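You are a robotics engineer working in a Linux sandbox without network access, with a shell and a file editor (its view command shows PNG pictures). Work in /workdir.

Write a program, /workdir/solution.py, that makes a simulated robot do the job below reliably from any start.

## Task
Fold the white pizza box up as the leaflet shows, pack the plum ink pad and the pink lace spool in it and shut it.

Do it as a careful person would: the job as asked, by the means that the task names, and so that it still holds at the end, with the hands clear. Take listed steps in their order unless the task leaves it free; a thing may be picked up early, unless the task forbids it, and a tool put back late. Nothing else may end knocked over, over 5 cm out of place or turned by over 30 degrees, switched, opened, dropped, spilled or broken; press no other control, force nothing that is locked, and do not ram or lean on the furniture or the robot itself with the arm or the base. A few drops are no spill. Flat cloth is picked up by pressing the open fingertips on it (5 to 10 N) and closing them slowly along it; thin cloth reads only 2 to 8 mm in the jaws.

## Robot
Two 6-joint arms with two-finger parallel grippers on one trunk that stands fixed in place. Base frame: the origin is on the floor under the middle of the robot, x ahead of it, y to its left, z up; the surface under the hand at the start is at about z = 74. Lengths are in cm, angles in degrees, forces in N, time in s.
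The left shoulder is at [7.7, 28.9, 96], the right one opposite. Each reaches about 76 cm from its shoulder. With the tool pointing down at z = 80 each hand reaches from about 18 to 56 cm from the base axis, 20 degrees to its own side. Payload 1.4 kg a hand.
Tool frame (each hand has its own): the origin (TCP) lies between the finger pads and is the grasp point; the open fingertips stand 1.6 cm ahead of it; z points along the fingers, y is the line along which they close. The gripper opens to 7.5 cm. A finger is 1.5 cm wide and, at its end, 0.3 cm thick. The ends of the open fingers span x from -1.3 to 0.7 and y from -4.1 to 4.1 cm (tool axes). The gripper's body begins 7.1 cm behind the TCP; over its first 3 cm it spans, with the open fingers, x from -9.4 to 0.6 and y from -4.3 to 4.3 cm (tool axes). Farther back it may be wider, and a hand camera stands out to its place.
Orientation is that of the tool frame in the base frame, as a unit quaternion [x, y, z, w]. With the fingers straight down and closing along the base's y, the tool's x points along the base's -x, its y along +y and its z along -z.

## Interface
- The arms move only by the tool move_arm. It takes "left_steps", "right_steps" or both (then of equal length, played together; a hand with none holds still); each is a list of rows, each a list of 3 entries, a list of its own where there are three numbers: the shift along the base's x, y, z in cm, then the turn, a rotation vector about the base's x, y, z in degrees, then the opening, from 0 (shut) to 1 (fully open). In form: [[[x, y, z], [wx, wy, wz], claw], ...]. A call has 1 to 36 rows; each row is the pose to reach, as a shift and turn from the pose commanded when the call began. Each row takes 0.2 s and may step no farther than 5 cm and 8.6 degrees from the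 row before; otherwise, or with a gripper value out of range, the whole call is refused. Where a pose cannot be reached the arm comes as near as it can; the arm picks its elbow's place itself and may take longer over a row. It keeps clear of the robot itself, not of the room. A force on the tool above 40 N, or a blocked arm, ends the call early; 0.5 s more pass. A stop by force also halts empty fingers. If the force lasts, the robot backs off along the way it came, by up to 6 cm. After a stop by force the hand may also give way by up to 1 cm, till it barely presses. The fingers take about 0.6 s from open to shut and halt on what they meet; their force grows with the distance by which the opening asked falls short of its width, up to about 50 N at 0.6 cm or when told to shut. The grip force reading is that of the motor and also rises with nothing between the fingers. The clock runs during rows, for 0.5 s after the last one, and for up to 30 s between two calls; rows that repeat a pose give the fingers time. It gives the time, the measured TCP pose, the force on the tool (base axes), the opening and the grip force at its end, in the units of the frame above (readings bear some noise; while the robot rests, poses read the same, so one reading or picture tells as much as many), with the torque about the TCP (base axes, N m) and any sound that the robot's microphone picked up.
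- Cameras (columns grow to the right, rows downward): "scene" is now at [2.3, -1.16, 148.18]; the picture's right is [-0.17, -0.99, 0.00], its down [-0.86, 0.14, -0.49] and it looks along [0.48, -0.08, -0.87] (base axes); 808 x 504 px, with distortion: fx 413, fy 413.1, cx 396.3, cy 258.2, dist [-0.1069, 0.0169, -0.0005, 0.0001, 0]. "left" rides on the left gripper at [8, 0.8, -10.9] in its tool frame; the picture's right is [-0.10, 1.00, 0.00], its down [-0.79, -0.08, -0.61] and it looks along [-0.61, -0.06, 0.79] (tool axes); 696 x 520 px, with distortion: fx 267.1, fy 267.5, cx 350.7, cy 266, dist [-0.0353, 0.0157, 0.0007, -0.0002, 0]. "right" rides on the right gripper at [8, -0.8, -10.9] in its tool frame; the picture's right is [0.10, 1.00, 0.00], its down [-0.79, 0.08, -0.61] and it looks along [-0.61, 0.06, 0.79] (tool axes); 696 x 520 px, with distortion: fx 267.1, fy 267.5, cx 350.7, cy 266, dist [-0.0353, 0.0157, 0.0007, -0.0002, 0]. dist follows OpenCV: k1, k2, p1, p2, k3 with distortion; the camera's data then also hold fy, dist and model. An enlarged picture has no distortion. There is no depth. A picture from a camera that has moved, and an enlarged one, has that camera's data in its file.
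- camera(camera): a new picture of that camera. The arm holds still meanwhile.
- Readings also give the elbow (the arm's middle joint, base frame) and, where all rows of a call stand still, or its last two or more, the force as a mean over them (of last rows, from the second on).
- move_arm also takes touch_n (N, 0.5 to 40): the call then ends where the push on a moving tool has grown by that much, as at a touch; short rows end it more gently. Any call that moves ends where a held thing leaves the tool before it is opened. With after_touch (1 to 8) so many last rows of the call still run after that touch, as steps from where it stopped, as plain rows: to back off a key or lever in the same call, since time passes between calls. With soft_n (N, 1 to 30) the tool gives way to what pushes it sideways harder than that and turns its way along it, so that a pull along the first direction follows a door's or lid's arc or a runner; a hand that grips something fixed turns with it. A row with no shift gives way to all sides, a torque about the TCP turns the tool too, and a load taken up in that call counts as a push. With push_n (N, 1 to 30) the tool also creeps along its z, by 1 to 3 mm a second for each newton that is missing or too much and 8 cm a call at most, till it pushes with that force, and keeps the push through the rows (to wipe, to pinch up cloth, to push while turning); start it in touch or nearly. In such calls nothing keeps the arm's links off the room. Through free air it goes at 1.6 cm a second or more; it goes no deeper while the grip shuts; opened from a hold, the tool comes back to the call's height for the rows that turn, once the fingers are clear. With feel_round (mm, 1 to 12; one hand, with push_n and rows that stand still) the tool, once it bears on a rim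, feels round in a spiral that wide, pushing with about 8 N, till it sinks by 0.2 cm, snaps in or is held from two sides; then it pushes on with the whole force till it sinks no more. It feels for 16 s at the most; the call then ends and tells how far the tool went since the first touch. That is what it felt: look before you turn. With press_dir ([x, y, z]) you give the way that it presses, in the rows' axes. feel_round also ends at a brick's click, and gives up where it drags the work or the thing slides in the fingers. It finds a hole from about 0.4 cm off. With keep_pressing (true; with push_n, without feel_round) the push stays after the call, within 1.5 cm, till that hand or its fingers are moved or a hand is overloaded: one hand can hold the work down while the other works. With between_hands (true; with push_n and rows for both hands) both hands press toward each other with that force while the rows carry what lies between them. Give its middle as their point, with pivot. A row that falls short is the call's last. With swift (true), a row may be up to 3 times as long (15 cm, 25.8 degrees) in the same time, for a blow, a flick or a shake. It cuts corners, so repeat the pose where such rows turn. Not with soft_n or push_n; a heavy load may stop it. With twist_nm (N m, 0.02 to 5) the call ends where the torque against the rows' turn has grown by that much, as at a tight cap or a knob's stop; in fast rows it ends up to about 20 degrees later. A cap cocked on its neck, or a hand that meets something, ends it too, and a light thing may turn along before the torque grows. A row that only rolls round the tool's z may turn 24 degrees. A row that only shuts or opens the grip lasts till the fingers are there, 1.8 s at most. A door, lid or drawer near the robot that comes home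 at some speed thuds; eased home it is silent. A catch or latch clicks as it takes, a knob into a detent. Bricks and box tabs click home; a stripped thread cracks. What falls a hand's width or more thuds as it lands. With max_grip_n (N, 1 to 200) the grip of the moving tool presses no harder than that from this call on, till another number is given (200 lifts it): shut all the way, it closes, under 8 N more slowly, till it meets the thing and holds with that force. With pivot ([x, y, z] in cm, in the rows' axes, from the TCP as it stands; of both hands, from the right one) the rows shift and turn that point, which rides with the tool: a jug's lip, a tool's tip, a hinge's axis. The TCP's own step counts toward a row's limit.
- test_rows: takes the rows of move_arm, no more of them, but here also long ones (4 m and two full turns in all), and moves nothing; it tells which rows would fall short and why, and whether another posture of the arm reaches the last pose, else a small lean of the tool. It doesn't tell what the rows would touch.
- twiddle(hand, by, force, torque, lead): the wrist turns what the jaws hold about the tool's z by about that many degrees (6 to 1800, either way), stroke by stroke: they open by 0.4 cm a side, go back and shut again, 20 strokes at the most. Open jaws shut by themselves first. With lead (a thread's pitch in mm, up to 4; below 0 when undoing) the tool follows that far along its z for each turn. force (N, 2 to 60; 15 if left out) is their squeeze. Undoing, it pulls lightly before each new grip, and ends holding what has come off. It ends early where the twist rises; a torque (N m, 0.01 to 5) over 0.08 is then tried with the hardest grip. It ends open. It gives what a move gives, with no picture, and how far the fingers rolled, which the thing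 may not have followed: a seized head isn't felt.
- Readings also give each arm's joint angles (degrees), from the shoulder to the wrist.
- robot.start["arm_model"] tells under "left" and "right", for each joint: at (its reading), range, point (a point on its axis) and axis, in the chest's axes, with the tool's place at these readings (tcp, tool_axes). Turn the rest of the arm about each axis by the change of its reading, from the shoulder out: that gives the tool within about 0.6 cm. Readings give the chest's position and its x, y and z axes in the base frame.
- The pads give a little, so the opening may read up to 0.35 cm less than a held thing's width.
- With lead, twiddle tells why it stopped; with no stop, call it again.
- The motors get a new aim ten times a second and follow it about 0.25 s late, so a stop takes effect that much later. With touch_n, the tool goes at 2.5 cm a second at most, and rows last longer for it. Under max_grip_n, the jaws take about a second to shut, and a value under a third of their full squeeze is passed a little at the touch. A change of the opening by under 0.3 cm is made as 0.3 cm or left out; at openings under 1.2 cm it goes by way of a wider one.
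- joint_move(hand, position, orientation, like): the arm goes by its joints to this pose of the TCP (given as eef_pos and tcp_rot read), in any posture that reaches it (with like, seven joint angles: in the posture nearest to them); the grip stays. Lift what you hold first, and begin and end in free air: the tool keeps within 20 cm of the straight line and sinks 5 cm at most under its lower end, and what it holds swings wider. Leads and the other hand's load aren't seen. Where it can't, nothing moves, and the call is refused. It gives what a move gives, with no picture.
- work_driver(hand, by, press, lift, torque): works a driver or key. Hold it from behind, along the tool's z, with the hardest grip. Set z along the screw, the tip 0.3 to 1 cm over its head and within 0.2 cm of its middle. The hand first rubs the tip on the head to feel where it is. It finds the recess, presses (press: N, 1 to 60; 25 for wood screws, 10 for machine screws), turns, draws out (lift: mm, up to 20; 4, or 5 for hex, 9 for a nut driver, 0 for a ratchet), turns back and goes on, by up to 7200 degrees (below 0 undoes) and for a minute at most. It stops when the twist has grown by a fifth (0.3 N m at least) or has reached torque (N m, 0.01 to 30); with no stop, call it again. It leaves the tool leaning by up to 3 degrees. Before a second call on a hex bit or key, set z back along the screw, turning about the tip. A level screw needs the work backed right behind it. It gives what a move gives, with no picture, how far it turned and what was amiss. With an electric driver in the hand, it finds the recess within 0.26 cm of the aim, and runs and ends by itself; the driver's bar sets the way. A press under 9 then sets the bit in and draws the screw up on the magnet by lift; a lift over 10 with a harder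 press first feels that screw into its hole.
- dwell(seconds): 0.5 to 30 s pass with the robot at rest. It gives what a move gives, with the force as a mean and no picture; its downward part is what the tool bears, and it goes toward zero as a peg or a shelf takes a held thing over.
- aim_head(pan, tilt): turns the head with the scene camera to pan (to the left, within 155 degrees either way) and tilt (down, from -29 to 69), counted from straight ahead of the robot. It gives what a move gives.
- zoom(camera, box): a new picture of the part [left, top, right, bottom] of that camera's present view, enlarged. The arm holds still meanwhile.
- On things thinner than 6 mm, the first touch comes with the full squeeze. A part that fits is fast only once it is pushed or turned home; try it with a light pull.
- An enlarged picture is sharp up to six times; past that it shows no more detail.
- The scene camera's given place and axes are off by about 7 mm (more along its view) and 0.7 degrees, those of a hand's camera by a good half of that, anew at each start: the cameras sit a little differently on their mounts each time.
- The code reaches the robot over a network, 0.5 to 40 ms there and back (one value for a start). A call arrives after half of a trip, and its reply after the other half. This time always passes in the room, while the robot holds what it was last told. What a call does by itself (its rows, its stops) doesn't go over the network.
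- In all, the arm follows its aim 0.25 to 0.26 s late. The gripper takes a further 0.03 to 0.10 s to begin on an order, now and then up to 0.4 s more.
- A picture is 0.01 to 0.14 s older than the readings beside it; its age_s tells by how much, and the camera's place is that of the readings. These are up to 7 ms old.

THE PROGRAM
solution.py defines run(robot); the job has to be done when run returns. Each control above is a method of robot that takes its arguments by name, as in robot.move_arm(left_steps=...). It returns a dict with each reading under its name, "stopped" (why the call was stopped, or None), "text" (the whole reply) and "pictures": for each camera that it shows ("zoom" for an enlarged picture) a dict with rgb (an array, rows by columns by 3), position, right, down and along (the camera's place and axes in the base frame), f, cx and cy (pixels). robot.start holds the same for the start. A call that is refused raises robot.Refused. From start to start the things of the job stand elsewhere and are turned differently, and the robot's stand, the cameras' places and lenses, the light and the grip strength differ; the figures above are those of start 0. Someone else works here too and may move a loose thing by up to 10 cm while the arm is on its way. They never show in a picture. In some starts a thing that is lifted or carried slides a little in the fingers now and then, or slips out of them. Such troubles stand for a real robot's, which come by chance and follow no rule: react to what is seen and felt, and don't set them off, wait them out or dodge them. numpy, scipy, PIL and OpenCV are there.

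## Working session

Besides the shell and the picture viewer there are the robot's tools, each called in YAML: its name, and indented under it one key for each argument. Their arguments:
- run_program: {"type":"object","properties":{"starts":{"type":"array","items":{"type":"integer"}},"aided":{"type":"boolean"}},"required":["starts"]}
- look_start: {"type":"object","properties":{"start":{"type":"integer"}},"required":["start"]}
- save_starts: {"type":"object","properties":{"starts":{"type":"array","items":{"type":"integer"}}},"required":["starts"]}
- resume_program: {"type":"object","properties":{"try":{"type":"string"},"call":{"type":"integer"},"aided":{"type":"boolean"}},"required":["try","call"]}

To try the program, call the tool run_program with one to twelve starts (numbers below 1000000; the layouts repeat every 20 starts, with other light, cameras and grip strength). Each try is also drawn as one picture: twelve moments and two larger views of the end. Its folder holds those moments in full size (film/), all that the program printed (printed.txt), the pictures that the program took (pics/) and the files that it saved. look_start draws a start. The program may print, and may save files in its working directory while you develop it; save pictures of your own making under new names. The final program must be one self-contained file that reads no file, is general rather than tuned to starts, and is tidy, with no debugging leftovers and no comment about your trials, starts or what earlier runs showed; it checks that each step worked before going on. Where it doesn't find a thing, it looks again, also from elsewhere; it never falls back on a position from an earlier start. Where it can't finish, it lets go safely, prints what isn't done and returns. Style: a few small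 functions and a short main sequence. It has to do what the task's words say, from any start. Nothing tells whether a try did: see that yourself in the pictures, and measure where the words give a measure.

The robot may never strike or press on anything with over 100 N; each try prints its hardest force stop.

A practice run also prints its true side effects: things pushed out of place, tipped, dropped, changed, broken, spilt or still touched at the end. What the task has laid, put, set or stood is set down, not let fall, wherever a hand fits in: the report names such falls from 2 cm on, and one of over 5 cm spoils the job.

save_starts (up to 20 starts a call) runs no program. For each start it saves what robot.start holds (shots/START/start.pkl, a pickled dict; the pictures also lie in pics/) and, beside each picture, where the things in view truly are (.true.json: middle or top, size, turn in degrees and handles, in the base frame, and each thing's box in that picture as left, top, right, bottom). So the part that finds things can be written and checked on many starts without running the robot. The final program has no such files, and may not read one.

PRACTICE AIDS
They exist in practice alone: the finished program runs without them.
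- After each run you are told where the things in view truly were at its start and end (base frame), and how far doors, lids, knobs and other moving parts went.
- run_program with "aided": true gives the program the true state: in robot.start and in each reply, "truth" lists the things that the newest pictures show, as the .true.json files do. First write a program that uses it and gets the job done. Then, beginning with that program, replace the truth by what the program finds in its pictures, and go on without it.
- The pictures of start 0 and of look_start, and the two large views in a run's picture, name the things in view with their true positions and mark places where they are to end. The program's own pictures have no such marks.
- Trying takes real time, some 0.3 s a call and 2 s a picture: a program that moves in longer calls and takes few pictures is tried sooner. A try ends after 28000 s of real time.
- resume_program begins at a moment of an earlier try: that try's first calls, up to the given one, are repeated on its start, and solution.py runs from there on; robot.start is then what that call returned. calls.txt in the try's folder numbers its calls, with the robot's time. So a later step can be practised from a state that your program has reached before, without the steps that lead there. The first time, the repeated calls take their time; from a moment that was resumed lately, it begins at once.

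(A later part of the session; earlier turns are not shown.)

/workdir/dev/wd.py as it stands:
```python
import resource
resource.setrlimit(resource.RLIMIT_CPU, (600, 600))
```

```bash
cd /workdir; cat dev/rig.py; cat dev/kin.py
```

```text
np.set_printoptions(precision=2, suppress=True, linewidth=200)
HANDS = ("left", "right")
TABLE = 74.0

def attitude(az, lean=0.0, tilt=0.0):
    """Tool pointing down, camera side facing az; leaning toward that side, tilting toward its y."""
    return rot("z", az) @ rot("x", tilt) @ rot("y", lean) @ np.diag([1.0, -1.0, -1.0])

STIFF = np.array([330, 345, 360, 14, 12, 10])
FLEX = np.array([1600, 2100, 1100, 105, 115, 100])

def jacobian(hand, q, point):
    def place(q):
        p, R = links(hand, q)[4:]
        return p + R @ point
    return np.column_stack([place(q + 0.01 * e) - place(q) for e in np.eye(6)]) / np.radians(0.01) / 100

class Rig:
    def __init__(self, robot, state=None):
        self.robot, self.last = robot, robot.start
        self.model = {h: ArmModel(h) for h in HANDS}
        self.aim = {h: self.read(h) for h in HANDS}
        self.claw = {h: min(1.0, self.last[h + "_width"] / 7.5) for h in HANDS}
        self.box = None
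        self.calls = 0
        self.states = {}; self.told = {}; self.meant = {}; self.truepath = {}
        if state:
            self.aim, self.claw, self.box, self.calls = state["aim"], state["claw"], state["box"], state["calls"]
            for h in HANDS: self.model[h].x = state["x"][h]
            self.meant = state.get("meant", {})

    def call(self, name, **kw):
        reply = getattr(self.robot, name)(**kw); self.calls += 1
        self.last = {**self.last, **reply}
        self.log = getattr(self, "log", [])
        self.log.append((name, dict(self.aim), {k: v for k, v in self.last.items() if k != "pictures"}))
        return self.last

    def mark(self, tag):
        import pickle, copy
        self.states[tag] = copy.deepcopy(dict(aim=self.aim, claw=self.claw, box=self.box, calls=self.calls, meant=self.meant, x={h: self.model[h].x for h in HANDS}))
        pickle.dump(self.states, open("states.pkl", "wb")); pickle.dump(getattr(self, "log", []), open("log.pkl", "wb")); print("MARK", tag, self.calls)

    def read(self, h):
        return np.array(self.last[h + "_eef_pos"], float), Rot.from_quat(self.last[h + "_tcp_rot"]).as_matrix()

    def tip(self, h, finger=0):
        """Where the fingertip truly is, in the box frame (height over the table)."""
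        q = ik(h, *self.read(h))
        p, R = self.model[h].bent(q - (ik(h, *self.aim[h]) - q) * STIFF / FLEX, self.model[h].x)
        return self.box[1].T @ (p + R @ (TIP + [0, finger * self.last[h + "_width"] / 2, 0]) - self.box[0]) + [0, 0, HALF_CARD]

    def way(self, point, R, claw=0.0, finger=0, ask=None, force=(0, 0, 0)):
        R = self.box[1] @ R
        tip = TIP + [0, finger * claw * 3.75, 0]
        return self.box[0] + self.box[1] @ (np.array(point, float) - [0, 0, HALF_CARD]) - R @ tip, R, claw if ask is None else ask, tip, self.box[1] @ np.array(force, float)

    def path(self, h, ways, cm, deg):
        p0, R0 = self.aim[h]
        out = []
        t0 = self.meant.get(h) or self.model[h].true(p0, R0)
        for p, R, claw, *push in ways:
            t1 = (p, R)
            p, R = self.model[h].order(p, R)
            if push and push[1].any():
                q = ik(h, p, R)
                p, R = links(h, q + np.degrees(jacobian(h, q, push[0]).T @ push[1] * (1 / STIFF + 1 / FLEX)))[4:]
            spin = turn_of(R @ R0.T)
            n = max(1, int(np.ceil(max(np.linalg.norm(p - p0) / cm, np.linalg.norm(spin) / deg) - 1e-6)))
            out += [(p0 + (p - p0) * i / n, turn(spin * i / n) @ R0, claw, (t0[0] + (t1[0] - t0[0]) * i / n, turn(turn_of(t1[1] @ t0[1].T) * i / n) @ t0[1])) for i in range(1, n + 1)]
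            p0, R0, t0 = p, R, t1
        self.meant[h] = t0
        return out

    def swing(self, h, way):
        q0, q1 = ik(h, *self.aim[h]), ik(h, *self.model[h].order(*way[:2]))
        n = int(np.abs(q1 - q0).max() / 5) + 1
        return [(*self.model[h].bent(q0 + (q1 - q0) * i / n, self.model[h].x), way[2]) for i in range(1, n + 1)]

    def move(self, left=None, right=None, cm=3.0, deg=7.5, **kw):
        paths = {h: self.path(h, w, cm, deg) for h, w in (("left", left), ("right", right)) if w}
        n = max(map(len, paths.values()))
        paths = {h: p + p[-1:] * (n - len(p)) for h, p in paths.items()}
        for k in range(0, n, 36):
            rows = {}
            for h, path in paths.items():
                p0, R0 = self.aim[h]
                rows[h + "_steps"] = [[(p - p0).tolist(), turn_of(R @ R0.T).tolist(), float(c)] for p, R, c, _ in path[k:k + 36]]
                p, R, self.claw[h], _ = path[k:k + 36][-1]; self.truepath[h] = [x[3] for x in path[k:k + 36]]
                self.aim[h] = (p, R)
            self.call("move_arm", **rows, **kw)
            short = [l for l in self.last["text"].split("\n") if "out of reach" in l]
            for l in self.last["text"].split("\n"):
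                if "sound" in l or "heard" in l or "microphone" in l: print("SOUND", l)
            if self.last["stopped"] or short:
                print("STOPPED", self.last["stopped"], short)
                for h in HANDS:
                    if self.last["stopped"] or any(l.startswith(h) for l in short): self.aim[h] = self.read(h); self.meant[h] = None
                return False
        return True

    NAMES = {"left side": "far", "right side": "near", "left front ear": "fFe", "right front ear": "nFe", "left back ear": "fBe", "right back ear": "nBe", "front wall": "front", "wall top": "top", "inner wall": "inner", "back wall": "back", "lid": "lid", "lid flap": "flap", "left lid wing": "fW", "right lid wing": "nW"}
    def truth(self):
        t = self.last.get("truth") or []
        return {x["name"].replace("white pizza box ", ""): x for x in (t["things"] if isinstance(t, dict) else t)}

    def force(self, h, finger=0):
        """Force of the fingertip on the work (box frame), from the joints' give."""
        q = ik(h, *self.read(h)); J = jacobian(h, q, TIP + [0, finger * self.last[h + "_width"] / 2, 0])
        w = 1 / np.array([1, 1, 1, .15, .15, .15])
        return self.box[1].T @ np.linalg.lstsq(J.T * w[:, None], w * STIFF * np.radians(ik(h, *self.aim[h]) - q), rcond=None)[0]

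    def lag(self, h):
        return self.box[1].T @ (self.read(h)[0] - self.aim[h][0])

    def angle(self, short):
        name = [k for k, v in self.NAMES.items() if v == short][0]
        self.known = getattr(self, "known", {})
        T = self.truth()
        if name in T: self.known[short] = T[name]["now"]
        return self.known.get(short, 0.0)

    def track(self):
        T = self.truth()
        if "white pizza box" in T and "centre" in T["white pizza box"]:
            b = T["white pizza box"]; self.box = (np.array([*b["centre"][:2], 74.14]), rot("z", b["yaw"] + 180))

    def show(self, tag="", hands=HANDS, finger=0):
        s = "%s#%d" % (tag, self.calls)
        for h in hands:
            s += " %s%s f%s|%.0f w%.1f" % (h[0].upper(), np.round(self.tip(h, finger), 2), np.round(self.force(h, finger), 1), np.linalg.norm(self.last[h + "_wrist_force"]), self.last[h + "_width"])
        T = self.truth()
        if "white pizza box" in T:
            b = T["white pizza box"]; s += " box%s %d t%s" % (np.round(self.box[1].T @ (b["centre"] - self.box[0]), 1), (b["yaw"] + 360) % 360 - 180, b["tilt"])
        s += " " + " ".join("%s=%.0f" % (v, T[k]["now"]) for k, v in self.NAMES.items() if k in T and abs(T[k]["now"] - self.told.get(k, 0)) >= 1.5)
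        self.told.update({k: T[k]["now"] for k in self.NAMES if k in T and abs(T[k]["now"] - self.told.get(k, 0)) >= 1.5})
        import re
        print(re.sub(r"\[ +", "[", re.sub(" +", " ", s)))

    def snap(self, cam="scene", at=(0, 0, 2), half=90):
        if cam != "scene": return self.call("camera", camera=cam)["pictures"][cam]
        if not hasattr(self, "scene"): self.scene = Camera(self.call("camera", camera="scene")["pictures"]["scene"])
        x, y = self.scene.pixels(self.box[0] + self.box[1] @ np.array(at, float))[0]
        return self.call("zoom", camera="scene", box=[int(x - half), int(y - half * .62), int(x + half), int(y + half * .62)])["pictures"]["zoom"]

def rig17(robot):
    g = Rig(robot, STATE)
    if STATE: return g
    g.model["left"].x = np.array([3.3, -0.47, -0.7, 0.29, -1.33, 0.56, 0.64, -0.19, 7.38, 1.37, -1.23, 0.29, 0.58, 0.96, -0.74, -0.05, 0.34, 0.3, 0.03, 0.12, -0.23])
    g.model["right"].x = np.array([-0.05, 0.29, -0.03, 0.24, -1.23, 0.1, 0.3, 0.41, -0.91, 0.67, -0.77, 0.32, 0.58, 0.97, -0.65, 0.04, 0.26, -0.28, 0.0, 0.51, -0.27])
    g.box = (np.array([36.2, 5.1, 74.14]), rot("z", -2.2))
    g.move(**{h: g.swing(h, g.way((0, 30 * SIGN[h], 16), attitude(90 * SIGN[h], 25))) for h in HANDS})
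    g.call("aim_head", pan=5, tilt=63)
    g.snap(half=150); g.mark("ready")
    return g
import numpy as np
from scipy.spatial.transform import Rotation as Rot
DOWN = np.diag([-1.0, 1.0, -1.0])
SIGN = {"left": 1, "right": -1}
LIMITS = np.array([[-148, 173], [-88, 118], [2, 175], [-88, 88], [2, 178], [-118, 118]], float)
WRIST_TO_TCP = np.array([4.4, 0.0, 16.63])

def rot(axis, deg):
    axis = np.eye(3)["xyz".index(axis)] if isinstance(axis, str) else np.asarray(axis, float)
    return Rot.from_rotvec(axis / np.linalg.norm(axis) * np.radians(deg)).as_matrix()

def unit(v):
    return np.asarray(v, float) / np.linalg.norm(v)

def frame(z, y):
    z = unit(z); y = unit(np.asarray(y, float) - np.dot(y, z) * z)
    return np.column_stack([np.cross(y, z), y, z])

def links(hand, q):
    s = SIGN[hand]
    Rb = rot("z", -s * q[0])
    sh = np.array([6, 30 * s, 96.0]) + Rb @ [2, 0, 0]
    el = sh + Rb @ rot("y", q[1]) @ [0, 0, 26.4]
    wr = el + Rb @ rot("y", q[1] + q[2] - 90) @ [24.5, 0, 6.0]
    Rp = Rb @ rot("y", q[1] + q[2] + q[3] - 180)
    w = wr + Rp @ [0, 0, -7.4]
    R = Rp @ rot("x", s * (q[4] - 90)) @ rot("z", s * q[5]) @ DOWN
    return sh, el, wr, w, w + R @ WRIST_TO_TCP, R

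def ik(hand, p, R):
    s = SIGN[hand]
    w = np.asarray(p, float) - R @ WRIST_TO_TCP - [6, 30 * s, 96]
    psi = np.degrees(np.arctan2(w[1], w[0]))
    pitch, a, b = Rot.from_matrix(rot("z", -psi) @ R @ DOWN).as_euler("YXZ", degrees=True)
    r = np.hypot(w[0], w[1]) - 2 + 7.4 * np.sin(np.radians(pitch))
    z = w[2] + 7.4 * np.cos(np.radians(pitch))
    l1, l2, d = 26.4, np.hypot(24.5, 6), np.hypot(r, z)
    if not abs(l1 - l2) + 1 < d < l1 + l2 - 0.3:
        return None
    q2 = np.degrees(np.arctan2(r, z) - np.arccos((l1**2 + d**2 - l2**2) / (2 * l1 * d)))
    q3 = 180 - np.degrees(np.arccos((l1**2 + l2**2 - d**2) / (2 * l1 * l2))) + np.degrees(np.arctan2(6, 24.5))
    return np.array([-s * psi, q2, q3, pitch + 180 - q2 - q3, 90 + s * a, s * b])

def margin(hand, p, R):
    q = ik(hand, p, R)
    return -99.0 if q is None else float(np.minimum(q - LIMITS[:, 0], LIMITS[:, 1] - q).min())
```

```bash
cd /workdir; cat dev/steps.py; cat dev/e27.py
```

```text
cs = lambda a: (np.cos(np.radians(a)), np.sin(np.radians(a)))
OTHER = {"left": "right", "right": "left"}

def go(g, h, ways, **kw):
    return g.move(**{h: ways}, **kw)

def hold(g, h, u, v, lean=20, N=20, push=(0, 0), az=None, tilt=0):
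    R = attitude(90 * SIGN[h] if az is None else az, lean, tilt)
    go(g, h, g.swing(h, g.way((u, v, 9), R)) + [g.way((u, v, 1.0), R)])
    go(g, h, [g.way((u, v, 0.0), R), g.way((u, v, 0.2), R, force=(*push, -N))], cm=.4)
    g.held = getattr(g, "held", {}); g.held[h] = (u, v, R)

def unhold(g, h):
    u, v, R = g.held[h]
    go(g, h, [g.way((u, v, 0.1), R), g.way((u, v, 1.0), R)], cm=.4)
    go(g, h, [g.way((u, v, 9), R)])

def park(g, h):
    go(g, h, g.swing(h, g.way((0, 28 * SIGN[h], 16), attitude(90 * SIGN[h], 25))))

UP = np.array([0, 0, 1.0])

def facing(az, lean, tilt, d):
    """Attitude with the body tilted toward d, and the finger on that side."""
    outer = int(np.sign(attitude(az)[:, 1] @ d))
    return attitude(az, lean, outer * tilt), outer

def flick(g, h, hinge, d, L, az, N, top=44, step=4, lean=38):
    hinge, d = np.array([*hinge, 0.0]), np.array([*d, 0.0]); R, outer = facing(az, lean, 5, d)
    def W(a, out=0, up=0, H=0, down=0):
        c, n = cs(a); T = np.interp(a, (0, 13, 40), (0, 29, 41)) / L if H else 0
        return g.way(hinge + d * (L + out) * c + UP * ((L + out) * n + up), R, 6 / 7.5, outer, force=-d * H + UP * ((T - H * n) / c - down))
    go(g, h, g.swing(h, W(0, .8, 8)) + [W(0, .8, .8)])
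    go(g, h, [W(0, .6, 0), W(0, .6, 0, 0, 4)], cm=.35)
    go(g, h, [W(0, .1, 0, n, 4) for n in np.linspace(1, N, 7)], cm=1); g.show("pre", [h], outer)
    go(g, h, [W(a, .1, 0, N * (1 + a / 100)) for a in np.arange(0, top + 1, step)], cm=2); g.show(f"N={N} lifted", HANDS, outer)
    go(g, h, [W(top, 0, 0, N / 2), W(top, 0, 0, 0), W(top - 15, 2.5, 1)], cm=2); g.show("rest", [])

def push_wall(g, h, hinge, d, L, az, a0, top, seconds=4, lean=38):
    hinge, d = np.array([*hinge, 0.0]), np.array([*d, 0.0]); R, outer = facing(az, lean, 0, d)
    def W(a, out=0, down=0, N=0):
        c, n = cs(a)
        opening = np.interp(a, (30, 100), (0, 7.5))
        k = np.clip((a - 80) / 30, 0, 1)
        edge = np.array([L * c + .14 * n + .25 + .3, L * n - min(.85, L * n - .15)])
        face = np.array([(L - 1) * c + .14 * n + .25, .14 + (L - 1) * n - .14 * c])
        x, w = edge + k * (face - edge)
        f = -d if a < 90 else -d * n + UP * c
        return g.way(hinge + d * (x + out) + UP * (w - down), R, opening / 7.5, -outer, force=N * f)
    go(g, h, [W(a0, 1.0, -2.5), W(a0, 1.0), W(a0, 0, N=3)], cm=1.2)
    arc = [a for a in np.arange(a0 + 10, top, 10)] + [top]
    force = lambda a: (np.interp(a, (a0, a0 + 15, 45, 70), (3, 11, 10, 6.5)) if a0 < 30 else 6.5) * 4.8 / L
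    go(g, h, [W(a, N=force(a)) for a in arc], cm=1.0); g.show(f"over {top}", [h], -outer)
    g.call("dwell", seconds=seconds); g.show("dwelt", [])
    go(g, h, [W(a) for a in np.arange(top - 12, .7 * (top - 16) - 10, -12)] + [W(.7 * (top - 16) - 10, .8), W(.7 * (top - 16) - 10, .8, -3)], cm=1.5); g.show("rest", [])

def front_way(g, v, w, opening, tilt, side, f=(0, 0)):
    u, lean = getattr(g, 'front', (-1, 20))
    R, outer = facing(180, lean, tilt, np.array([0, 1.0, 0]))
    return g.way((u, v, w), R, opening / 7.5, side * outer, force=(0, *f))

def lift_front(g):
    h = "left"; W = lambda v, w, f=(0, 0): front_way(g, v, w, 3.5, 30, 1, f)
    go(g, h, [W(19.5, 4), W(19.5, .5), W(17.5, .5), W(16.3, .5, (-2, 0))], cm=1.2); g.show("under", [h], 1)
    def rising(a):
        c, n = cs(a); r = np.interp(a, (13, 45), (9.7, 9.3))
        return W(7.9 + r * c - 1.0, r * n - 1.7, 4.5 * np.array([-cs(a + 20)[1], cs(a + 20)[0]]))
    for part in (np.arange(15, 36, 5), np.arange(40, 71, 6), np.arange(76, 101, 6)):
        go(g, h, [rising(a) for a in part], cm=1.2); g.show("up", [h], 1)
    go(g, h, [W(9, 7.5), W(14, 7), W(17, 7), W(18, 12)], cm=1.5); g.show("rest", [])

def roll_front(g):
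    h = "left"; W = lambda v, w, opening, tilt, f=(0, 0): front_way(g, v, w, opening, tilt, -1, f)
    def curling(b, r=3.5):
        (c1, n1), (c, n) = cs(b / 2), cs(b)
        return np.array([7.9 - .68 * n1 - r * n + .14 * c, .14 + 4.82 + .68 * c1 + r * c + .14 * n]), 8 * np.array([-c, -n])
    go(g, h, [W(18, 12, 5, 20), W(18, 6.5, 5, 20)])
    go(g, h, [W(13, 6.5, 5, 20), W(10.5, 7, 5, 20, (-2, 0))] + [W(*(curling(b)[0] + [.25, 0]), 7, 20 + b / 16, curling(b)[1] * .8) for b in np.arange(50, 101, 10)], cm=1.2); g.show("over", [h], -1); g.mark("over")
    for b in (100, 115, 130, 145, 160, 170):
        (v, w), f = curling(b); tilt = np.interp(b, (100, 145, 170), (26, 14, 0))
        go(g, h, [W(v, w, (8.1 - v) / cs(tilt)[0], tilt, (0, min(f[1] * .8, 0)))] * 3, cm=.6); g.show(f"b={b}", [h], -1)
    go(g, h, [W(7.08 - .4, 1.3, 1.7, 0)] * 2); g.show("pinch", [h], -1)
    go(g, h, [front_way(g, 7.56, 1.3, 0, 0, 0)] * 6, max_grip_n=25); g.show("pinched", [h], -1)
    go(g, h, [front_way(g, 7.56, w, 3, 0, 0) for w in (1.3, 1.3, 1.3, 1.3, 12)]); g.show("released", [])

def drag(g, target, yaw=0, spots={"left": (0, 4), "right": (0, -15)}, N=6):
    p0, R0 = g.box; a0 = np.degrees(np.arctan2(R0[1, 0], R0[0, 0])); p1 = np.array([*target, p0[2]])
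    A = {h: attitude(110 * SIGN[h], 22) for h in spots}
    def W(h, k, w, N=0, pull=0):
        place = lambda k: p0 + (p1 - p0) * k + rot("z", a0 + (yaw - a0) * k) @ [*spots[h], 0]
        d = place(k + .01) - place(k)
        return g.way(R0.T @ (place(k) - p0) + [0, 0, w], R0.T @ A[h], force=R0.T @ (unit(d) * pull - [0, 0, N]))
    g.move(**{h: g.swing(h, W(h, 0, 9)) + [W(h, 0, 1)] for h in spots})
    g.move(**{h: [W(h, 0, .1), W(h, 0, .2, N)] for h in spots}, cm=.4); g.show("down")
    g.move(**{h: [W(h, k, .2, N, .6 * N) for k in np.linspace(.1, 1, 10)] + [W(h, 1, .2, N)] for h in spots}, cm=1.5); g.show("dragged")
    g.move(**{h: [W(h, 1, .2), W(h, 1, 1), W(h, 1, 9)] for h in spots})
    g.box = (p1, rot("z", yaw)); g.track(); print("box", g.box[0], np.degrees(np.arctan2(g.box[1][1, 0], g.box[1][0, 0])))

def twist_ear(g, h, s, top=142, side=84, seconds=6):
    t = SIGN[h]
    def W(a, opening, up=0, wall=89):
        c, n = cs(a); e = np.array([-s * n, t * c, 0]); az = np.degrees(np.arctan2(e[1], e[0]))
        R, r = (attitude(az, 20), 4.7) if s > 0 else (attitude(az + 180, 0), 3.0)
        return g.way(np.array([s * (8.65 + 2.3 * cs(wall)[0]), t * 7.58, 2.4 + up]) + r * e, R, opening / 7.5)
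    a0 = 0 if s > 0 else 22
    go(g, h, g.swing(h, W(a0, 5, 5, side)) + [W(a0, 5, 0, side)])
    go(g, h, [W(a0, 0, 0, side)] * 5, max_grip_n=20); g.show("grip", [h])
    go(g, h, [W(a, 0) for a in np.linspace(a0, top, 19)], deg=8); g.show(f"ear {top}", [h])
    g.call("dwell", seconds=seconds)
    go(g, h, [W(a, 0) for a in np.linspace(top, 88, 8)] + [W(88, 2.5)] * 4 + [W(88, 2.5, 5)], deg=8); g.show("rest", [])
def run(robot):
    g = rig17(robot); g.expect = {"far": 84, "near": 84, **{f"{a} {b} ear": 82 for a in ("far", "near") for b in ("front", "back")}}
    g.front = (-1, 17); g.track()
    hold(g, "right", 0, -4, N=16, push=(0, 4), lean=32); g.track()
    flick(g, "left", (0, 7.9), (0, 1), 10.05, 180, 9, top=30, step=2.5, lean=25)
    g.track(); lift_front(g); g.mark("lifted")
    if g.angle("front") < 25 and g.angle("front") != 15: return
    g.track(); roll_front(g)
    park(g, "left"); g.snap(half=130); g.mark("rolled")
```

```bash
cd /workdir; cat dev/boxm.py; cat dev/mk.py; cat dev/chk.py; cat dev/viz.py; cat runs/039_start17/printed.txt; ls runs/039_start17 runs/039_start17/pics
```

```text
def mirrored(half):
    return half + [(-u, v) for u, v in half[::-1]]

def blank():
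    """Panels of the flat blank: name -> (parent, point on the crease, crease axis, outline)."""
    U, V = np.array([1.0, 0, 0]), np.array([0, 1.0, 0])
    parts = {
        "base": (None, (0, 0), U, mirrored([(8.65, -7.9), (8.65, 7.9)])),
        "front": ("base", (0, 7.9), U, mirrored([(8.75, 7.9), (8.75, 12.72)])),
        "top": ("front", (0, 12.72), U, mirrored([(8.38, 12.72), (8.35, 13.4)])),
        "inner": ("top", (0, 13.4), U, mirrored([(8.35, 13.4), (8.08, 17.95), (6.5, 17.95), (6.3, 18.25), (3.2, 18.25), (3.0, 17.95)])),
        "back": ("base", (0, -7.9), -U, mirrored([(8.65, -12.7), (8.65, -7.9)])),
        "lid": ("back", (0, -12.7), -U, mirrored([(8.22, -27.47), (8.22, -12.7)])),
        "flap": ("lid", (0, -27.5), -U, mirrored([(6.55, -31.38), (7.7, -27.5)])),
    }
    for s, tag in ((1, "far"), (-1, "near")):
        def side(points):
            return [(s * u, v) for u, v in points][::s]
        parts[tag] = ("base", (s * 8.65, 0), -s * V, side([(8.65, -7.58), (13.45, -7.58), (13.45, 7.58), (8.65, 7.58)]))
        parts[tag + " front ear"] = (tag, (0, 7.58), U, side([(8.95, 7.58), (13.25, 7.58), (13.25, 11.6), (12.3, 13.53), (8.95, 13.53)]))
        parts[tag + " back ear"] = (tag, (0, -7.58), -U, side([(8.95, -13.03), (12.27, -13.03), (13.25, -11.1), (13.25, -7.58), (8.95, -7.58)]))
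        parts[tag + " wing"] = ("lid", (s * 8.2, 0), -s * V, side([(8.22, -26.62), (12.15, -25.2), (12.15, -17.6), (11.0, -15.4), (9.8, -14.0), (8.9, -13.4), (8.22, -13.3)]))
    return parts

PANELS = blank()
HALF_CARD = 0.14

def placed(angles):
    """Rotation and shift of each panel in the box frame, for the given crease angles."""
    out = {}
    for name, (parent, point, axis, _) in PANELS.items():
        if parent is None:
            out[name] = (np.eye(3), np.zeros(3))
            continue
        R, p = rot(axis, angles.get(name, 0.0)), np.array([*point, 0.0])
        Rp, tp = out[parent]
        out[name] = (Rp @ R, Rp @ (p - R @ p) + tp)
    return out
#!/usr/bin/env python3
"""mk.py exp.py [run tag]: build a test solution, optionally with the saved state of an earlier run; dry run prints tight clearances"""
import sys,pickle,base64,os
D='/workdir/dev/'
src=''.join(open(D+f).read()+'\n' for f in ['wd.py','kin.py','boxm.py','cal.py','rig.py','steps.py'])
state='STATE=None\n'
if len(sys.argv)>2:
    st=pickle.load(open(f'/workdir/runs/{sys.argv[2]}/states.pkl','rb'))[sys.argv[3]]
    state=f'import pickle,base64\nSTATE=pickle.loads(base64.b64decode({base64.b64encode(pickle.dumps(st))!r}))\n'; print('resume call',st['calls'])
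src+=state+open(D+sys.argv[1]).read()
open('/workdir/solution.py','w').write(src)
import signal; signal.alarm(110)
import io,contextlib,traceback; os.chdir('/tmp')
G={}; exec(compile(src,'/workdir/solution.py','exec'),G); exec(open(D+'chk.py').read(),G)
import numpy as np
class Fake:
    def __init__(s):
        s.start=pickle.load(open('/workdir/shots/17/start.pkl','rb')); s.start['pictures']['zoom']=s.start['pictures']['scene']; s.r=dict(s.start); s.rows=0; s.notes=[]
        s.aim=dict(G['STATE']['aim']) if G['STATE'] else {h:(np.array(s.r[h+'_eef_pos']),G['Rot'].from_quat(s.r[h+'_tcp_rot']).as_matrix()) for h in('left','right')}
        for h in s.aim: s.r[h+'_eef_pos']=s.start[h+'_eef_pos']=s.aim[h][0]; s.r[h+'_tcp_rot']=s.start[h+'_tcp_rot']=G['Rot'].from_matrix(s.aim[h][1]).as_quat()
    def move_arm(s,**k):
        fr=sys._getframe(); 
        while 'self' not in fr.f_locals or type(fr.f_locals['self']).__name__!='Rig': fr=fr.f_back
        g=fr.f_locals['self']
        where='<'.join(f'{f.name}:{f.lineno}' for f in traceback.extract_stack()[::-1] if f.filename.endswith('solution.py') and f.name not in('call','move','go'))
        n=max(len(k.get(h+'_steps',[])) for h in s.aim); s.rows+=n; start=dict(s.aim); worst={}
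        def note(key,v,lim,extra=''):
            if v<lim and v<worst.get(key,(99,))[0]: worst[key]=(round(float(v),1),extra)
        for i in range(n):
            for h in s.aim:
                if h+'_steps' in k:
                    d,w,c=k[h+'_steps'][i]; p,R=start[h][0]+d,G['turn'](w)@start[h][1]; s.aim[h]=(p,R)
                    s.r[h+'_eef_pos']=p; s.r[h+'_tcp_rot']=G['Rot'].from_matrix(R).as_quat(); s.r[h+'_width']=7.5*c
                    note(h[0]+'joint',G['margin'](h,p,R),8,np.round(G['ik'](h,p,R)).tolist()); note(h[0]+'body',G['body_gap'](h,p,R),2)
                    if i%3==0 or i==n-1:
                        C=G['hand_cloud'](c); tp,tR=g.truepath[h][i]; X=(tp+C[:,:3]@tR.T-g.box[0])@g.box[1]
                        note(h[0]+'table',X[C[:,3]>0,2].min()+.14,.8)
                        d,name,j=G['box_gap'](X[C[:,3]>0],getattr(g,'expect',{})); note(h[0]+'box',d,1.0,name+'/%d'%C[C[:,3]>0][j,3])
            note('arms',G['arm_gap'](s.aim['left'],s.aim['right']),1.5)
            if i%2==0 or i==n-1:
                T=[g.truepath[h][i] if h+'_steps' in k else g.meant.get(h) or g.model[h].true(*s.aim[h]) for h in('left','right')]
                note('TRUE',G['full_gap'](*T,*[s.r[h+'_width']/7.5 for h in('left','right')]),3)
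        if worst: s.notes.append(f'{where} {worst}')
        return dict(s.r)
    def __getattr__(s,n): return lambda **k: dict(s.r)
import collections
G["Rig"].truth=lambda s: collections.defaultdict(lambda:{"now":float(os.environ.get('ANG',20))})
G["Rig"].angle=lambda s,n: getattr(s,"expect",{}).get(n,float(os.environ.get("ANG",15)))
f=Fake()
try:
    with contextlib.redirect_stdout(io.StringIO()): G['run'](f)
    print('dry ok, rows',f.rows)
finally: print('\n'.join(f.notes[:25]))
"""Offline clearances (dry run only)."""
COLL = np.load('/workdir/dev/coll.npy'); BODY = np.load('/workdir/dev/body.npz'); BS, BP = BODY['s'], BODY['plate']
def _frames(h, p, R):
    q = ik(h, p, R); L = links(h, q); Rb = rot('z', -SIGN[h] * q[0])
    return [(L[3], R), (L[3], Rb @ rot('y', q[1] + q[2] + q[3] - 180)), (L[2], Rb @ rot('y', q[1] + q[2] - 90))]
def _pts(S, F): return np.array([F[int(s[0])][0] + F[int(s[0])][1] @ s[1:4] for s in S])
def arm_gap(L, Rr):
    A, B = _pts(COLL, _frames('left', *L)), _pts(COLL, _frames('right', *Rr))
    return (np.linalg.norm(A[:, None] - B[None], axis=2) - COLL[:, 4][:, None] - COLL[:, 4][None]).min()
def body_gap(h, p, R):
    F = _frames(h, p, R); F[0] = (p, R); P = _pts(BS, F); dx, dz = P[:, 0] - BP[0], P[:, 2] - BP[1]
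    return (np.hypot(np.maximum(dx, 0), np.maximum(dz, 0)) + np.minimum(np.maximum(dx, dz), 0) - BS[:, 4]).min()
def hand_cloud(claw):
    """points of the hand other than the last 2 cm of the fingers, tool frame; with labels"""
    out = []
    for s in (1, -1):
        for z in (-.5, -1.5, -2.5, -3.5, -4.5):
            for x in np.linspace(.5, np.interp(z, (-5, -3.5, 1.5), (-9.4, -6.5, -1.1)), 5):
                for t in (0, np.interp(z, (-4.5, 1.5), (2.5, .25))): out.append((x, s * (claw * 3.75 + t), z, 0))
    for x in np.linspace(-9.4, .6, 8):
        for y in np.linspace(-4.3, 4.3, 7):
            for z in (-5.3, -8): out.append((x, y, z, 1))
    for d in np.ndindex(3, 3, 3): out.append((8.4 + (d[0] - 1) * 1.7, (d[1] - 1) * 2.2, -11.5 + (d[2] - 1) * 1.7, 2))
    for z in (-10, -13, -16, -19):
        for a in range(0, 360, 45): out.append((-4.4 + 3.6 * np.cos(np.radians(a)), 3.6 * np.sin(np.radians(a)), z, 3))
    return np.array(out)
def box_gap(X, angles):
    """distance of box-frame points to the nearest panel"""
    best = (99, '', 0)
    for name, (R, t) in placed(angles).items():
        Y = (X - t) @ R; poly = np.array(PANELS[name][3]); a, b = poly, np.roll(poly, -1, 0); e = b - a
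        d = Y[:, None, :2] - a; k = np.clip((d * e).sum(2) / (e * e).sum(1), 0, 1)
        side = np.linalg.norm(d - k[..., None] * e, axis=2).min(1)
        inside = (((a[:, 1] > Y[:, 1:2]) != (b[:, 1] > Y[:, 1:2])) & (Y[:, :1] < a[:, 0] + (Y[:, 1:2] - a[:, 1]) * e[:, 0] / (e[:, 1] + 1e-12))).sum(1) % 2 == 1
        dist = np.hypot(np.where(inside, 0, side), Y[:, 2]) - .14
        if dist.min() < best[0]: best = (dist.min(), name, dist.argmin())
    return best

def full_gap(L, Rr, cl, cr):
    P = []
    for h, (p, R), c in (('left', L, cl), ('right', Rr, cr)):
        C = hand_cloud(c); C = C[(C[:, 3] < 3)][::2]
        F = [(p + R @ np.array([x, s * (c * 3.75 + 2.5), -4.5])) for x in (.5, -3, -6, -9.4) for s in (1, -1)]
        P.append((np.vstack([_pts(COLL, _frames(h, p, R)), p + C[:, :3] @ R.T, F]), np.r_[COLL[:, 4], np.zeros(len(C) + 8)]))
    return (np.linalg.norm(P[0][0][:, None] - P[1][0][None], axis=2) - P[0][1][:, None] - P[1][1][None]).min()
import json,cv2,numpy as np,pickle,sys
sys.path.insert(0,'/workdir/dev')
from kin import *
np.set_printoptions(precision=2,suppress=True,linewidth=200)
def load(path):
    p={k:(np.array(v) if isinstance(v,list) else v) for k,v in json.load(open(path+'.json')).items()}
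    p['rgb']=cv2.imread(path+'.png')[...,::-1].copy(); return p
def project(p, X):
    d = np.atleast_2d(X) - p['position']
    x, y = d @ p['right'] / (d @ p['along']), d @ p['down'] / (d @ p['along'])
    if 'dist' in p:
        r2 = x*x+y*y; k = 1+p['dist'][0]*r2+p['dist'][1]*r2*r2; x, y = x*k, y*k
    return np.c_[p['cx']+p['f']*x, p['cy']+p.get('fy',p['f'])*y]
def sheet(paths,out='/tmp/a.png',cols=3,w=530):
    ims=[cv2.imread(p) if isinstance(p,str) else p[...,::-1] for p in paths]
    ims=[cv2.resize(i,(w,int(w*i.shape[0]/i.shape[1])),interpolation=cv2.INTER_AREA) for i in ims]
    h=max(i.shape[0] for i in ims); rows=(len(ims)+cols-1)//cols
    S=np.zeros((rows*h,cols*w,3),np.uint8)
    for k,i in enumerate(ims):
        S[k//cols*h:k//cols*h+i.shape[0],k%cols*w:(k%cols+1)*w]=i
        if isinstance(paths[k],str): cv2.putText(S,paths[k].split('/')[-1][:-4],(k%cols*w+3,k//cols*h+14),0,.45,(0,0,255),1)
    cv2.imwrite(out,S)
pre#84 L[-0.1 17.89 0.08] f[2.4 -8.8 -9.3]|11 w6.1 box[0. 0. -0.] -2 t0 far=85 near=82 fFe=83 nFe=83 fBe=82 nBe=83
N=9 lifted#85 L[-0.24 14.77 5.06] f[1.3 -7.1 -4.1]|7 w6.1 R[-0.07 -3.85 0.35] f[0.3 4.3 -17.8]|20 w0.0 box[0. 0. -0.] -2 t0 top=54 inner=15
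rest#86 box[0. 0. -0.] -2 t0 top=23 inner=0
under#87 L[-1.27 15.93 0.47] f[-1. 1. 4.2]|2 w3.5 box[-0. 0.1 -0. ] -2 t0 front=2 top=26 inner=2
up#88 L[-1.09 13.86 3.76] f[-2.6 2.9 9.1]|5 w3.5 box[-0. 0.1 -0. ] -2 t0 front=18 top=38 inner=6
up#89 L[-1.21 9.38 7.21] f[-0.8 -0.4 2.4]|4 w3.5 box[-0. 0.1 -0. ] -2 t0 fFe=85 front=65
up#90 L[-1.36 5.16 7.37] f[-0. -2.5 -0.7]|6 w3.5 box[-0. 0.1 -0. ] -2 t0 far=83 fFe=99 nFe=97 front=91 top=43 inner=8
rest#91 box[-0. 0.1 -0. ] -2 t0 fFe=83 nFe=83 front=44 top=24 inner=2
MARK lifted 91
over#93 L[-1.42 4.59 5.04] f[4. -9.2 -16.9]|16 w7.0 box[0. 0. -0.] -2 t0 fFe=97 nFe=96 front=91 top=34 inner=67
MARK over 93
b=100#94 L[-1.54 4.37 4.35] f[-0.5 1.6 -1.4]|4 w4.7 box[0. 0. -0.] -2 t0 near=84 fFe=90 nFe=90 front=87 top=47
b=115#95 L[-1.49 4.28 3.64] f[-0.2 2. -2.1]|7 w4.3 box[0. 0. -0.] -2 t0 far=85 fFe=94 nFe=94 front=91 inner=73
b=130#96 L[-1.52 4.58 3.03] f[1.1 -0.3 -5.8]|8 w3.6 box[0. 0. -0.] -2 t0 near=85 fFe=92 nFe=92 inner=84
STOPPED stopped in row 3 (left hand): the held thing left the tool; the commanded pose is now the measured one []
b=145#97 L[-1.55 5.13 2.45] f[0. 0. 0.]|3 w3.0 box[0. 0. -0.] -2 t0 fFe=89 nFe=89 front=88 top=49 inner=96
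STOPPED stopped in row 4 (left hand): the held thing left the tool; the commanded pose is now the measured one []
b=160#98 L[-1.49 5.91 1.88] f[0. 0. 0.]|1 w2.1 box[0. 0. -0.] -2 t0 far=87 near=87 top=51 inner=108
STOPPED stopped in row 3 (left hand): the held thing left the tool; the commanded pose is now the measured one []
b=170#99 L[-1.46 6.53 1.63] f[0. 0. 0.]|2 w1.6 box[0. 0. -0.] -2 t0 front=90 top=54 inner=115
pinch#100 L[-1.35 6.69 1.39] f[1.6 -0.5 -3.8]|6 w1.5 box[0. 0. -0.] -2 t0 
pinched#101 L[-1.28 7.21 1.35] f[1.1 -0.5 -2.2]|3 w0.8 box[0.1 0. 0.1] -2 t0 top=58 inner=122
released#102 box[0.3 1.1 0.1] -1 t0 far=85 near=82 fFe=83 nFe=83 front=51 top=30 inner=68
MARK rolled 105
runs/039_start17:
calls.txt
film
film.png
log.pkl
pics
printed.txt
solution.py
states.pkl

runs/039_start17/pics:
139_scene.json
139_scene.png
140_zoom.json
140_zoom.png
```

```bash
cd /workdir; cat dev/cal.py; cat dev/fmap.py; cat dev/e25.py dev/e26.py
```

```text
import cv2
from scipy.ndimage import map_coordinates
from scipy.optimize import least_squares
TIP = np.array([0.62, 0.0, 1.52])

def turn(vector):
    return Rot.from_rotvec(np.array(vector, float), degrees=True).as_matrix()

def turn_of(R):
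    return Rot.from_matrix(R).as_rotvec(degrees=True)

class Camera:
    def __init__(self, picture):
        self.rgb = picture["rgb"]
        self.p = np.array(picture["position"], float)
        self.R = Rot.from_matrix(np.column_stack([picture[k] for k in ("right", "down", "along")])).as_matrix()
        self.f = np.array([picture["f"], picture.get("fy", picture["f"])], float)
        self.c = np.array([picture["cx"], picture["cy"]], float)
        self.dist = np.array(picture.get("dist", np.zeros(5)), float)

    def at(self, p, R):
        other = Camera.__new__(Camera)
        other.__dict__.update(self.__dict__, p=p, R=R)
        return other

    def nudged(self, x, centre):
        R = turn(x[3:])
        return self.at(centre + R @ (self.p - centre) + x[:3], R @ self.R)

    def pixels(self, points):
        d = (np.atleast_2d(points) - self.p) @ self.R
        xy = d[:, :2] / np.maximum(d[:, 2:], 1e-3)
        r2 = np.minimum((xy**2).sum(1, keepdims=True), 4.0)
        k1, k2, p1, p2 = self.dist[:4]
        skew = 2 * xy[:, :1] * xy[:, 1:] * [p1, p2] + (r2 + 2 * xy**2) * [p2, p1]
        return self.c + self.f * (xy * (1 + k1 * r2 + k2 * r2**2) + skew)

    def rays(self, pixels):
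        K = np.array([[self.f[0], 0, self.c[0]], [0, self.f[1], self.c[1]], [0, 0, 1]])
        xy = cv2.undistortPoints(np.array(pixels, float).reshape(-1, 1, 2), K, self.dist).reshape(-1, 2)
        return np.column_stack([xy, np.ones(len(xy))]) @ self.R.T

    def on_level(self, pixels, z):
        d = self.rays(pixels)
        return self.p + d * ((z - self.p[2]) / d[:, 2:])

def sample(image, pixels):
    return map_coordinates(image, [pixels[..., 1], pixels[..., 0]], order=1, cval=np.nan)

def flat_outline():
    polygons = [np.array(panel[3], np.float32) for panel in PANELS.values()]
    points, normals = [], []
    for polygon in polygons:
        for a, b in zip(polygon, np.roll(polygon, -1, 0)):
            count = int(np.linalg.norm(b - a) / 0.5)
            n = unit([(b - a)[1], (a - b)[0]])
            for t in (np.arange(count) + 0.5) / max(count, 1):
                x = a + (b - a) * t
                if count > 1 and all(cv2.pointPolygonTest(other, tuple(map(float, x + n * d)), False) < 0 for other in polygons for d in (0.15, 0.5, 0.9)):
                    points.append([*x, HALF_CARD])
                    normals.append([*n, 0])
    return np.array(points), np.array(normals)

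OUTLINE, OUTWARD = flat_outline()

def fit_flat(cam, centre, box, ranges, cm, deg):
    """Moves the camera about centre till the flat blank's outline lies on the picture's edges."""
    X, N = OUTLINE @ box[1].T + box[0], OUTWARD @ box[1].T
    image = cv2.GaussianBlur(cam.rgb.astype(np.float32), (0, 0), 0.8)
    blue, whiteness = image[..., 2], 900 * image[..., 2] / (image.sum(2) + 1)
    dark = cv2.dilate((image.max(2) < 0.3 * np.percentile(image, 90)).astype(np.float32), np.ones((5, 5)))
    x, prior = np.zeros(6), np.repeat([1 / cm, 1 / deg], 3)
    for reach in ranges:
        now = cam.nudged(x, centre)
        at = now.pixels(X)
        along = now.pixels(X + 0.05 * np.cross([0, 0, 1], N)) - at
        n = along[:, ::-1] * [1, -1] / (np.linalg.norm(along, axis=1, keepdims=True) + 1e-9)
        n *= np.sign(((now.pixels(X + 0.05 * N) - at) * n).sum(1))[:, None]
        line = at[:, None] + n[:, None] * np.arange(-reach, reach + 0.1, 0.25)[None, :, None]
        source, gap = (whiteness, 2) if reach > 4 else (blue, 1)
        step = np.nan_to_num(sample(source, line - gap * n[:, None]) - sample(source, line + gap * n[:, None]))
        step[sample(dark, line) > 0] = 0
        ok = (step.max(1) > 10) & ((X - now.p) @ now.R[:, 2] > 0.45 * np.linalg.norm(X - now.p, axis=1))
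        found = line[np.arange(len(X)), step.argmax(1)][ok]
        miss = lambda y: ((cam.nudged(y, centre).pixels(X[ok]) - found) * n[ok]).sum(1)
        scale = max(0.5, reach / 4)
        for _ in range(4):
            r = miss(x)
            J = np.column_stack([(miss(x + 1e-3 * e) - r) / 1e-3 for e in np.eye(6)])
            w = 1 / (1 + (r / scale) ** 2) / (4 * scale) ** 2
            info = J.T @ (J * w[:, None])
            x = x - np.linalg.solve(info + np.diag(prior**2), J.T @ (w * r) + prior**2 * x)
    return cam.nudged(x, centre), info, int((abs(miss(x)) < 1).sum())

class ArmModel:
    """Where the tool and its camera truly are, for a pose as the motors read it."""
    MEAN = np.r_[np.zeros(11), 0.25, 0.55, 0.9, -0.5, np.zeros(6)]
    SPREAD = np.r_[2.0, 2.0, 2.0, 0.7, 1.2, 2.0, 2.0, 2.0, 4.0, 3.0, 3.0, 0.15, 0.2, 0.2, 0.3, 0.35, 0.35, 0.35, 0.4, 0.4, 0.4]

    def __init__(self, hand):
        self.hand, self.x = hand, self.MEAN.copy()

    def bent(self, q, x):
        wrist = -np.sin(np.radians(q[1] + q[2] + q[3] - 180))
        elbow = 0.7 * np.cos(np.radians(q[1] + q[2] - 104)) + 0.3 * wrist
        sag = x[11:15] * [np.sin(np.radians(q[1])) + elbow, elbow, wrist, np.sin(np.radians(q[4] - 90))]
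        p, R = links(self.hand, q + x[5:11] + np.r_[0, sag, 0])[4:]
        foot, lean = np.array([6, 30 * SIGN[self.hand], 92.0]), turn([x[3], x[4], 0])
        return foot + x[:3] + lean @ (p - foot), lean @ R

    def true(self, p, R):
        return self.bent(ik(self.hand, p, R), self.x)

    def order(self, p, R):
        """The pose to command so that the tool truly gets to p, R."""
        aim_p, aim_R = np.array(p, float), R
        for _ in range(4):
            got_p, got_R = self.true(aim_p, aim_R)
            aim_p, aim_R = aim_p + p - got_p, R @ got_R.T @ aim_R
        return aim_p, aim_R

    def mounted(self, cam, read, tool, x):
        p, R = read[1].T @ (cam.p - read[0]) + x[15:18], turn(x[18:]) @ read[1].T @ cam.R
        return cam.at(tool[0] + tool[1] @ p, tool[1] @ R)

    def camera(self, cam, read):
        return self.mounted(cam, read, self.true(*read), self.x)

    def learn(self, tips, views):
        def residuals(z):
            x = self.MEAN + z * self.SPREAD
            out = [z]
            for cam, read, corners, pixels in tips:
                out.append((self.mounted(cam, read, (np.zeros(3), np.eye(3)), x).pixels(corners) - pixels).ravel() / 0.5)
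            for cam, read, q, seen, centre, root in views:
                now = self.mounted(cam, read, self.bent(q, x), x)
                R = now.R @ seen.R.T
                out.append(root @ np.r_[now.p - centre - R @ (seen.p - centre), turn_of(R)])
            return np.concatenate(out)
        result = least_squares(residuals, (self.x - self.MEAN) / self.SPREAD, loss="soft_l1", f_scale=2.5, max_nfev=6)
        self.x = self.MEAN + result.x * self.SPREAD
        return result.fun

def finger_corners(cam, read, width):
    """The two fingertips' corners in the tool frame and in the hand camera's picture."""
    corners = TIP + np.outer([-1, 1], [0, width / 2 + 0.12, 0])
    pixels = []
    for x, y in (cam.pixels(read[0] + corners @ read[1].T) - 20).astype(int):
        grey = cv2.resize(cam.rgb[y:y + 48, x:x + 40].astype(np.float32).mean(2), None, fx=6, fy=6, interpolation=cv2.INTER_CUBIC)
        _, labels = cv2.connectedComponents((grey < (np.percentile(grey, 3) + np.median(grey[:40])) / 2).astype(np.uint8))
        rows, columns = np.nonzero(labels == np.bincount(labels[-1], minlength=2)[1:].argmax() + 1)
        pixels.append([x + (columns[rows < rows.min() + 15].mean() + 0.5) / 6 - 0.5, y + rows.min() / 6 - 0.5])
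    return corners, np.array(pixels)

def view_of_blank(model, cam, read, box, ranges, cm, deg):
    centre = model.true(*read)[0]
    seen, info, hits = fit_flat(model.camera(cam, read), centre, box, ranges, cm, deg)
    spread = np.linalg.inv(info + 1e-3 * np.eye(6)) + np.diag(np.repeat([0.08, 0.12], 3) ** 2)
    return (cam, read, ik(model.hand, *read), seen, centre, np.linalg.cholesky(np.linalg.inv(spread)).T), hits
#!/usr/bin/env python3
"""fmap.py 'code using g' : joint / body / arm-arm margins of a step over box places (nominal arm model)"""
import sys,pickle,os,io,contextlib,numpy as np
from multiprocessing import Pool
D='/workdir/dev/'
src=''.join(open(D+f).read()+'\n' for f in ['kin.py','boxm.py','cal.py','rig.py','steps.py','chk.py'])
G={'STATE':None}; exec(src,G)
START=pickle.load(open('/workdir/shots/17/start.pkl','rb'))
def one(a):
    code,x,y,yaw=a
    class R: start=START
    g=G['Rig'](R); g.box=(np.array([x,y,74.14]),G['rot']('z',yaw)); w=dict(j=99,b=99,a=99,t=99)
    for h in('left','right'): g.aim[h]=g.way((0,30*G['SIGN'][h],16),G['attitude'](90*G['SIGN'][h],25))[:2]
    g.swing=lambda h,way:[way]
    def move(left=None,right=None,**k):
        for h,ws in(('left',left),('right',right)):
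            for way in ws or []:
                (p,Rm,c,_),=g.path(h,[way],999,999); g.aim[h]=(p,Rm); g.claw[h]=c
                w['j']=min(w['j'],G['margin'](h,p,Rm)); w['b']=min(w['b'],G['body_gap'](h,p,Rm)); w['a']=min(w['a'],G['arm_gap'](g.aim['left'],g.aim['right'])); w['t']=min(w['t'],G['full_gap'](*[g.meant.get(k) or g.aim[k] for k in('left','right')],g.claw['left'],g.claw['right']))
        return True
    g.move=move; g.show=lambda *a,**k:None; g.call=lambda *a,**k:None; g.angle=lambda n:20; g.track=lambda:None; g.mark=lambda t:None
    try: exec(code,dict(G,g=g))
    except (TypeError,ValueError) as e: return '     ---    '
    return '%3.0f %4.1f %4.1f %4.1f'%(min(w['j'],99),min(w['b'],9.9),min(w['a'],9.9),min(w['t'],9.9))
if __name__=='__main__':
    xs=eval(os.environ.get('XS','range(33,48,2)')); ys=eval(os.environ.get('YS','(-6,0,6,12)')); yaw=float(os.environ.get('YAW',0))
    for code in sys.argv[1:]:
        print(code); print('      '+' | '.join('   x=%-8d'%x for x in xs))
        with Pool(os.cpu_count()) as P: r=P.map(one,[(code,x,y,yaw) for y in ys for x in xs])
        for i,y in enumerate(ys): print('y=%3d '%y+' | '.join(r[i*len(xs):(i+1)*len(xs)]))
def run(robot):
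    g = rig17(robot); g.expect = {}
    drag(g, (41, 6), N=7)
    for s, name, h, spot, tilt, jobs in ((-1, "near", "right", (7, 0), 12, "f"), (1, "far", "left", (-6.5, 0), 10, "fp"), (-1, "near", "right", (2.5, 1), 6, "p")):
        o = OTHER[h]; at = ((s * 8.65, .3 * SIGN[h]), (s, 0), 4.8, 90 * SIGN[h])
        hold(g, o, *spot, N=19, push=(6 * s, 0), tilt=tilt, lean=38); g.show("held", [o]); g.mark("held" + name + jobs)
        if "f" in jobs:
            for N in (13, 15):
                g.track(); flick(g, h, *at, N)
                if g.angle(name) > 6: break
            else: return
            g.expect[name] = 20
        if "p" in jobs:
            g.track(); push_wall(g, h, *at, g.angle(name), 140, 8); g.expect[name] = 84
        go(g, h, [g.way((s * 12, 4 * SIGN[h], 11), attitude(90 * SIGN[h], 35))]); park(g, h); unhold(g, o); g.track()
    park(g, o)
    g.snap(half=130); g.mark("sides")
    for h, t, tag in (("left", 1, "F"), ("right", -1, "B")):
        hold(g, OTHER[h], 0, -11 * t, N=10); g.track()
        for s, name in ((1, "f"), (-1, "n")):
            push_ear(g, h, s, t, g.angle(name + tag + "e") - 5, 142, side=g.angle("far" if s > 0 else "near"))
        park(g, h); unhold(g, OTHER[h]); park(g, OTHER[h]); g.mark("ears" + tag); g.track()
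    g.snap(half=130)
    if min(g.angle("fFe"), g.angle("nFe")) < 60 and g.angle("fFe") != 15: return
    g.expect.update({f"{a} {b} ear": 82 for a in ("far", "near") for b in ("front", "back")})
    hold(g, "right", 0, -5, N=16, push=(0, 4), lean=25); g.track(); g.mark("heldfront")
    flick(g, "left", (-1, 7.9), (0, 1), 10.05, 180, 9, top=30, step=2.5, lean=25); g.mark("front15")
    g.track(); roll_front(g, g.angle("front") + .5 * g.angle("top") + .45 * g.angle("inner"))
    park(g, "left"); g.snap(half=130); g.mark("rolled")
def run(robot):
    g = rig17(robot); g.expect = {"far": 84, "near": 84}
    for h, t, tag in (("left", 1, "F"), ("right", -1, "B")):
        hold(g, OTHER[h], 0, -11 * t, N=8, lean=30)
        for s, name in ((1, "far"), (-1, "near")):
            g.track(); twist_ear(g, h, s, side=g.angle(name))
            g.expect[f"{name} {'front' if t > 0 else 'back'} ear"] = 84
        park(g, h); unhold(g, OTHER[h]); park(g, OTHER[h]); g.mark("ears" + tag); g.track()
    g.snap(half=130)
    if min(g.angle("fFe"), g.angle("nFe")) < 60 and g.angle("fFe") != 15: return
    hold(g, "right", 0, -4.5, N=16, push=(0, 4), lean=25); g.track(); g.mark("heldfront")
    flick(g, "left", (0, 7.9), (0, 1), 10.05, 180, 9, top=30, step=2.5, lean=25); g.mark("front15")
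    g.track(); roll_front(g, g.angle("front") + .5 * g.angle("top") + .45 * g.angle("inner"))
    park(g, "left"); g.snap(half=130); g.mark("rolled")
```

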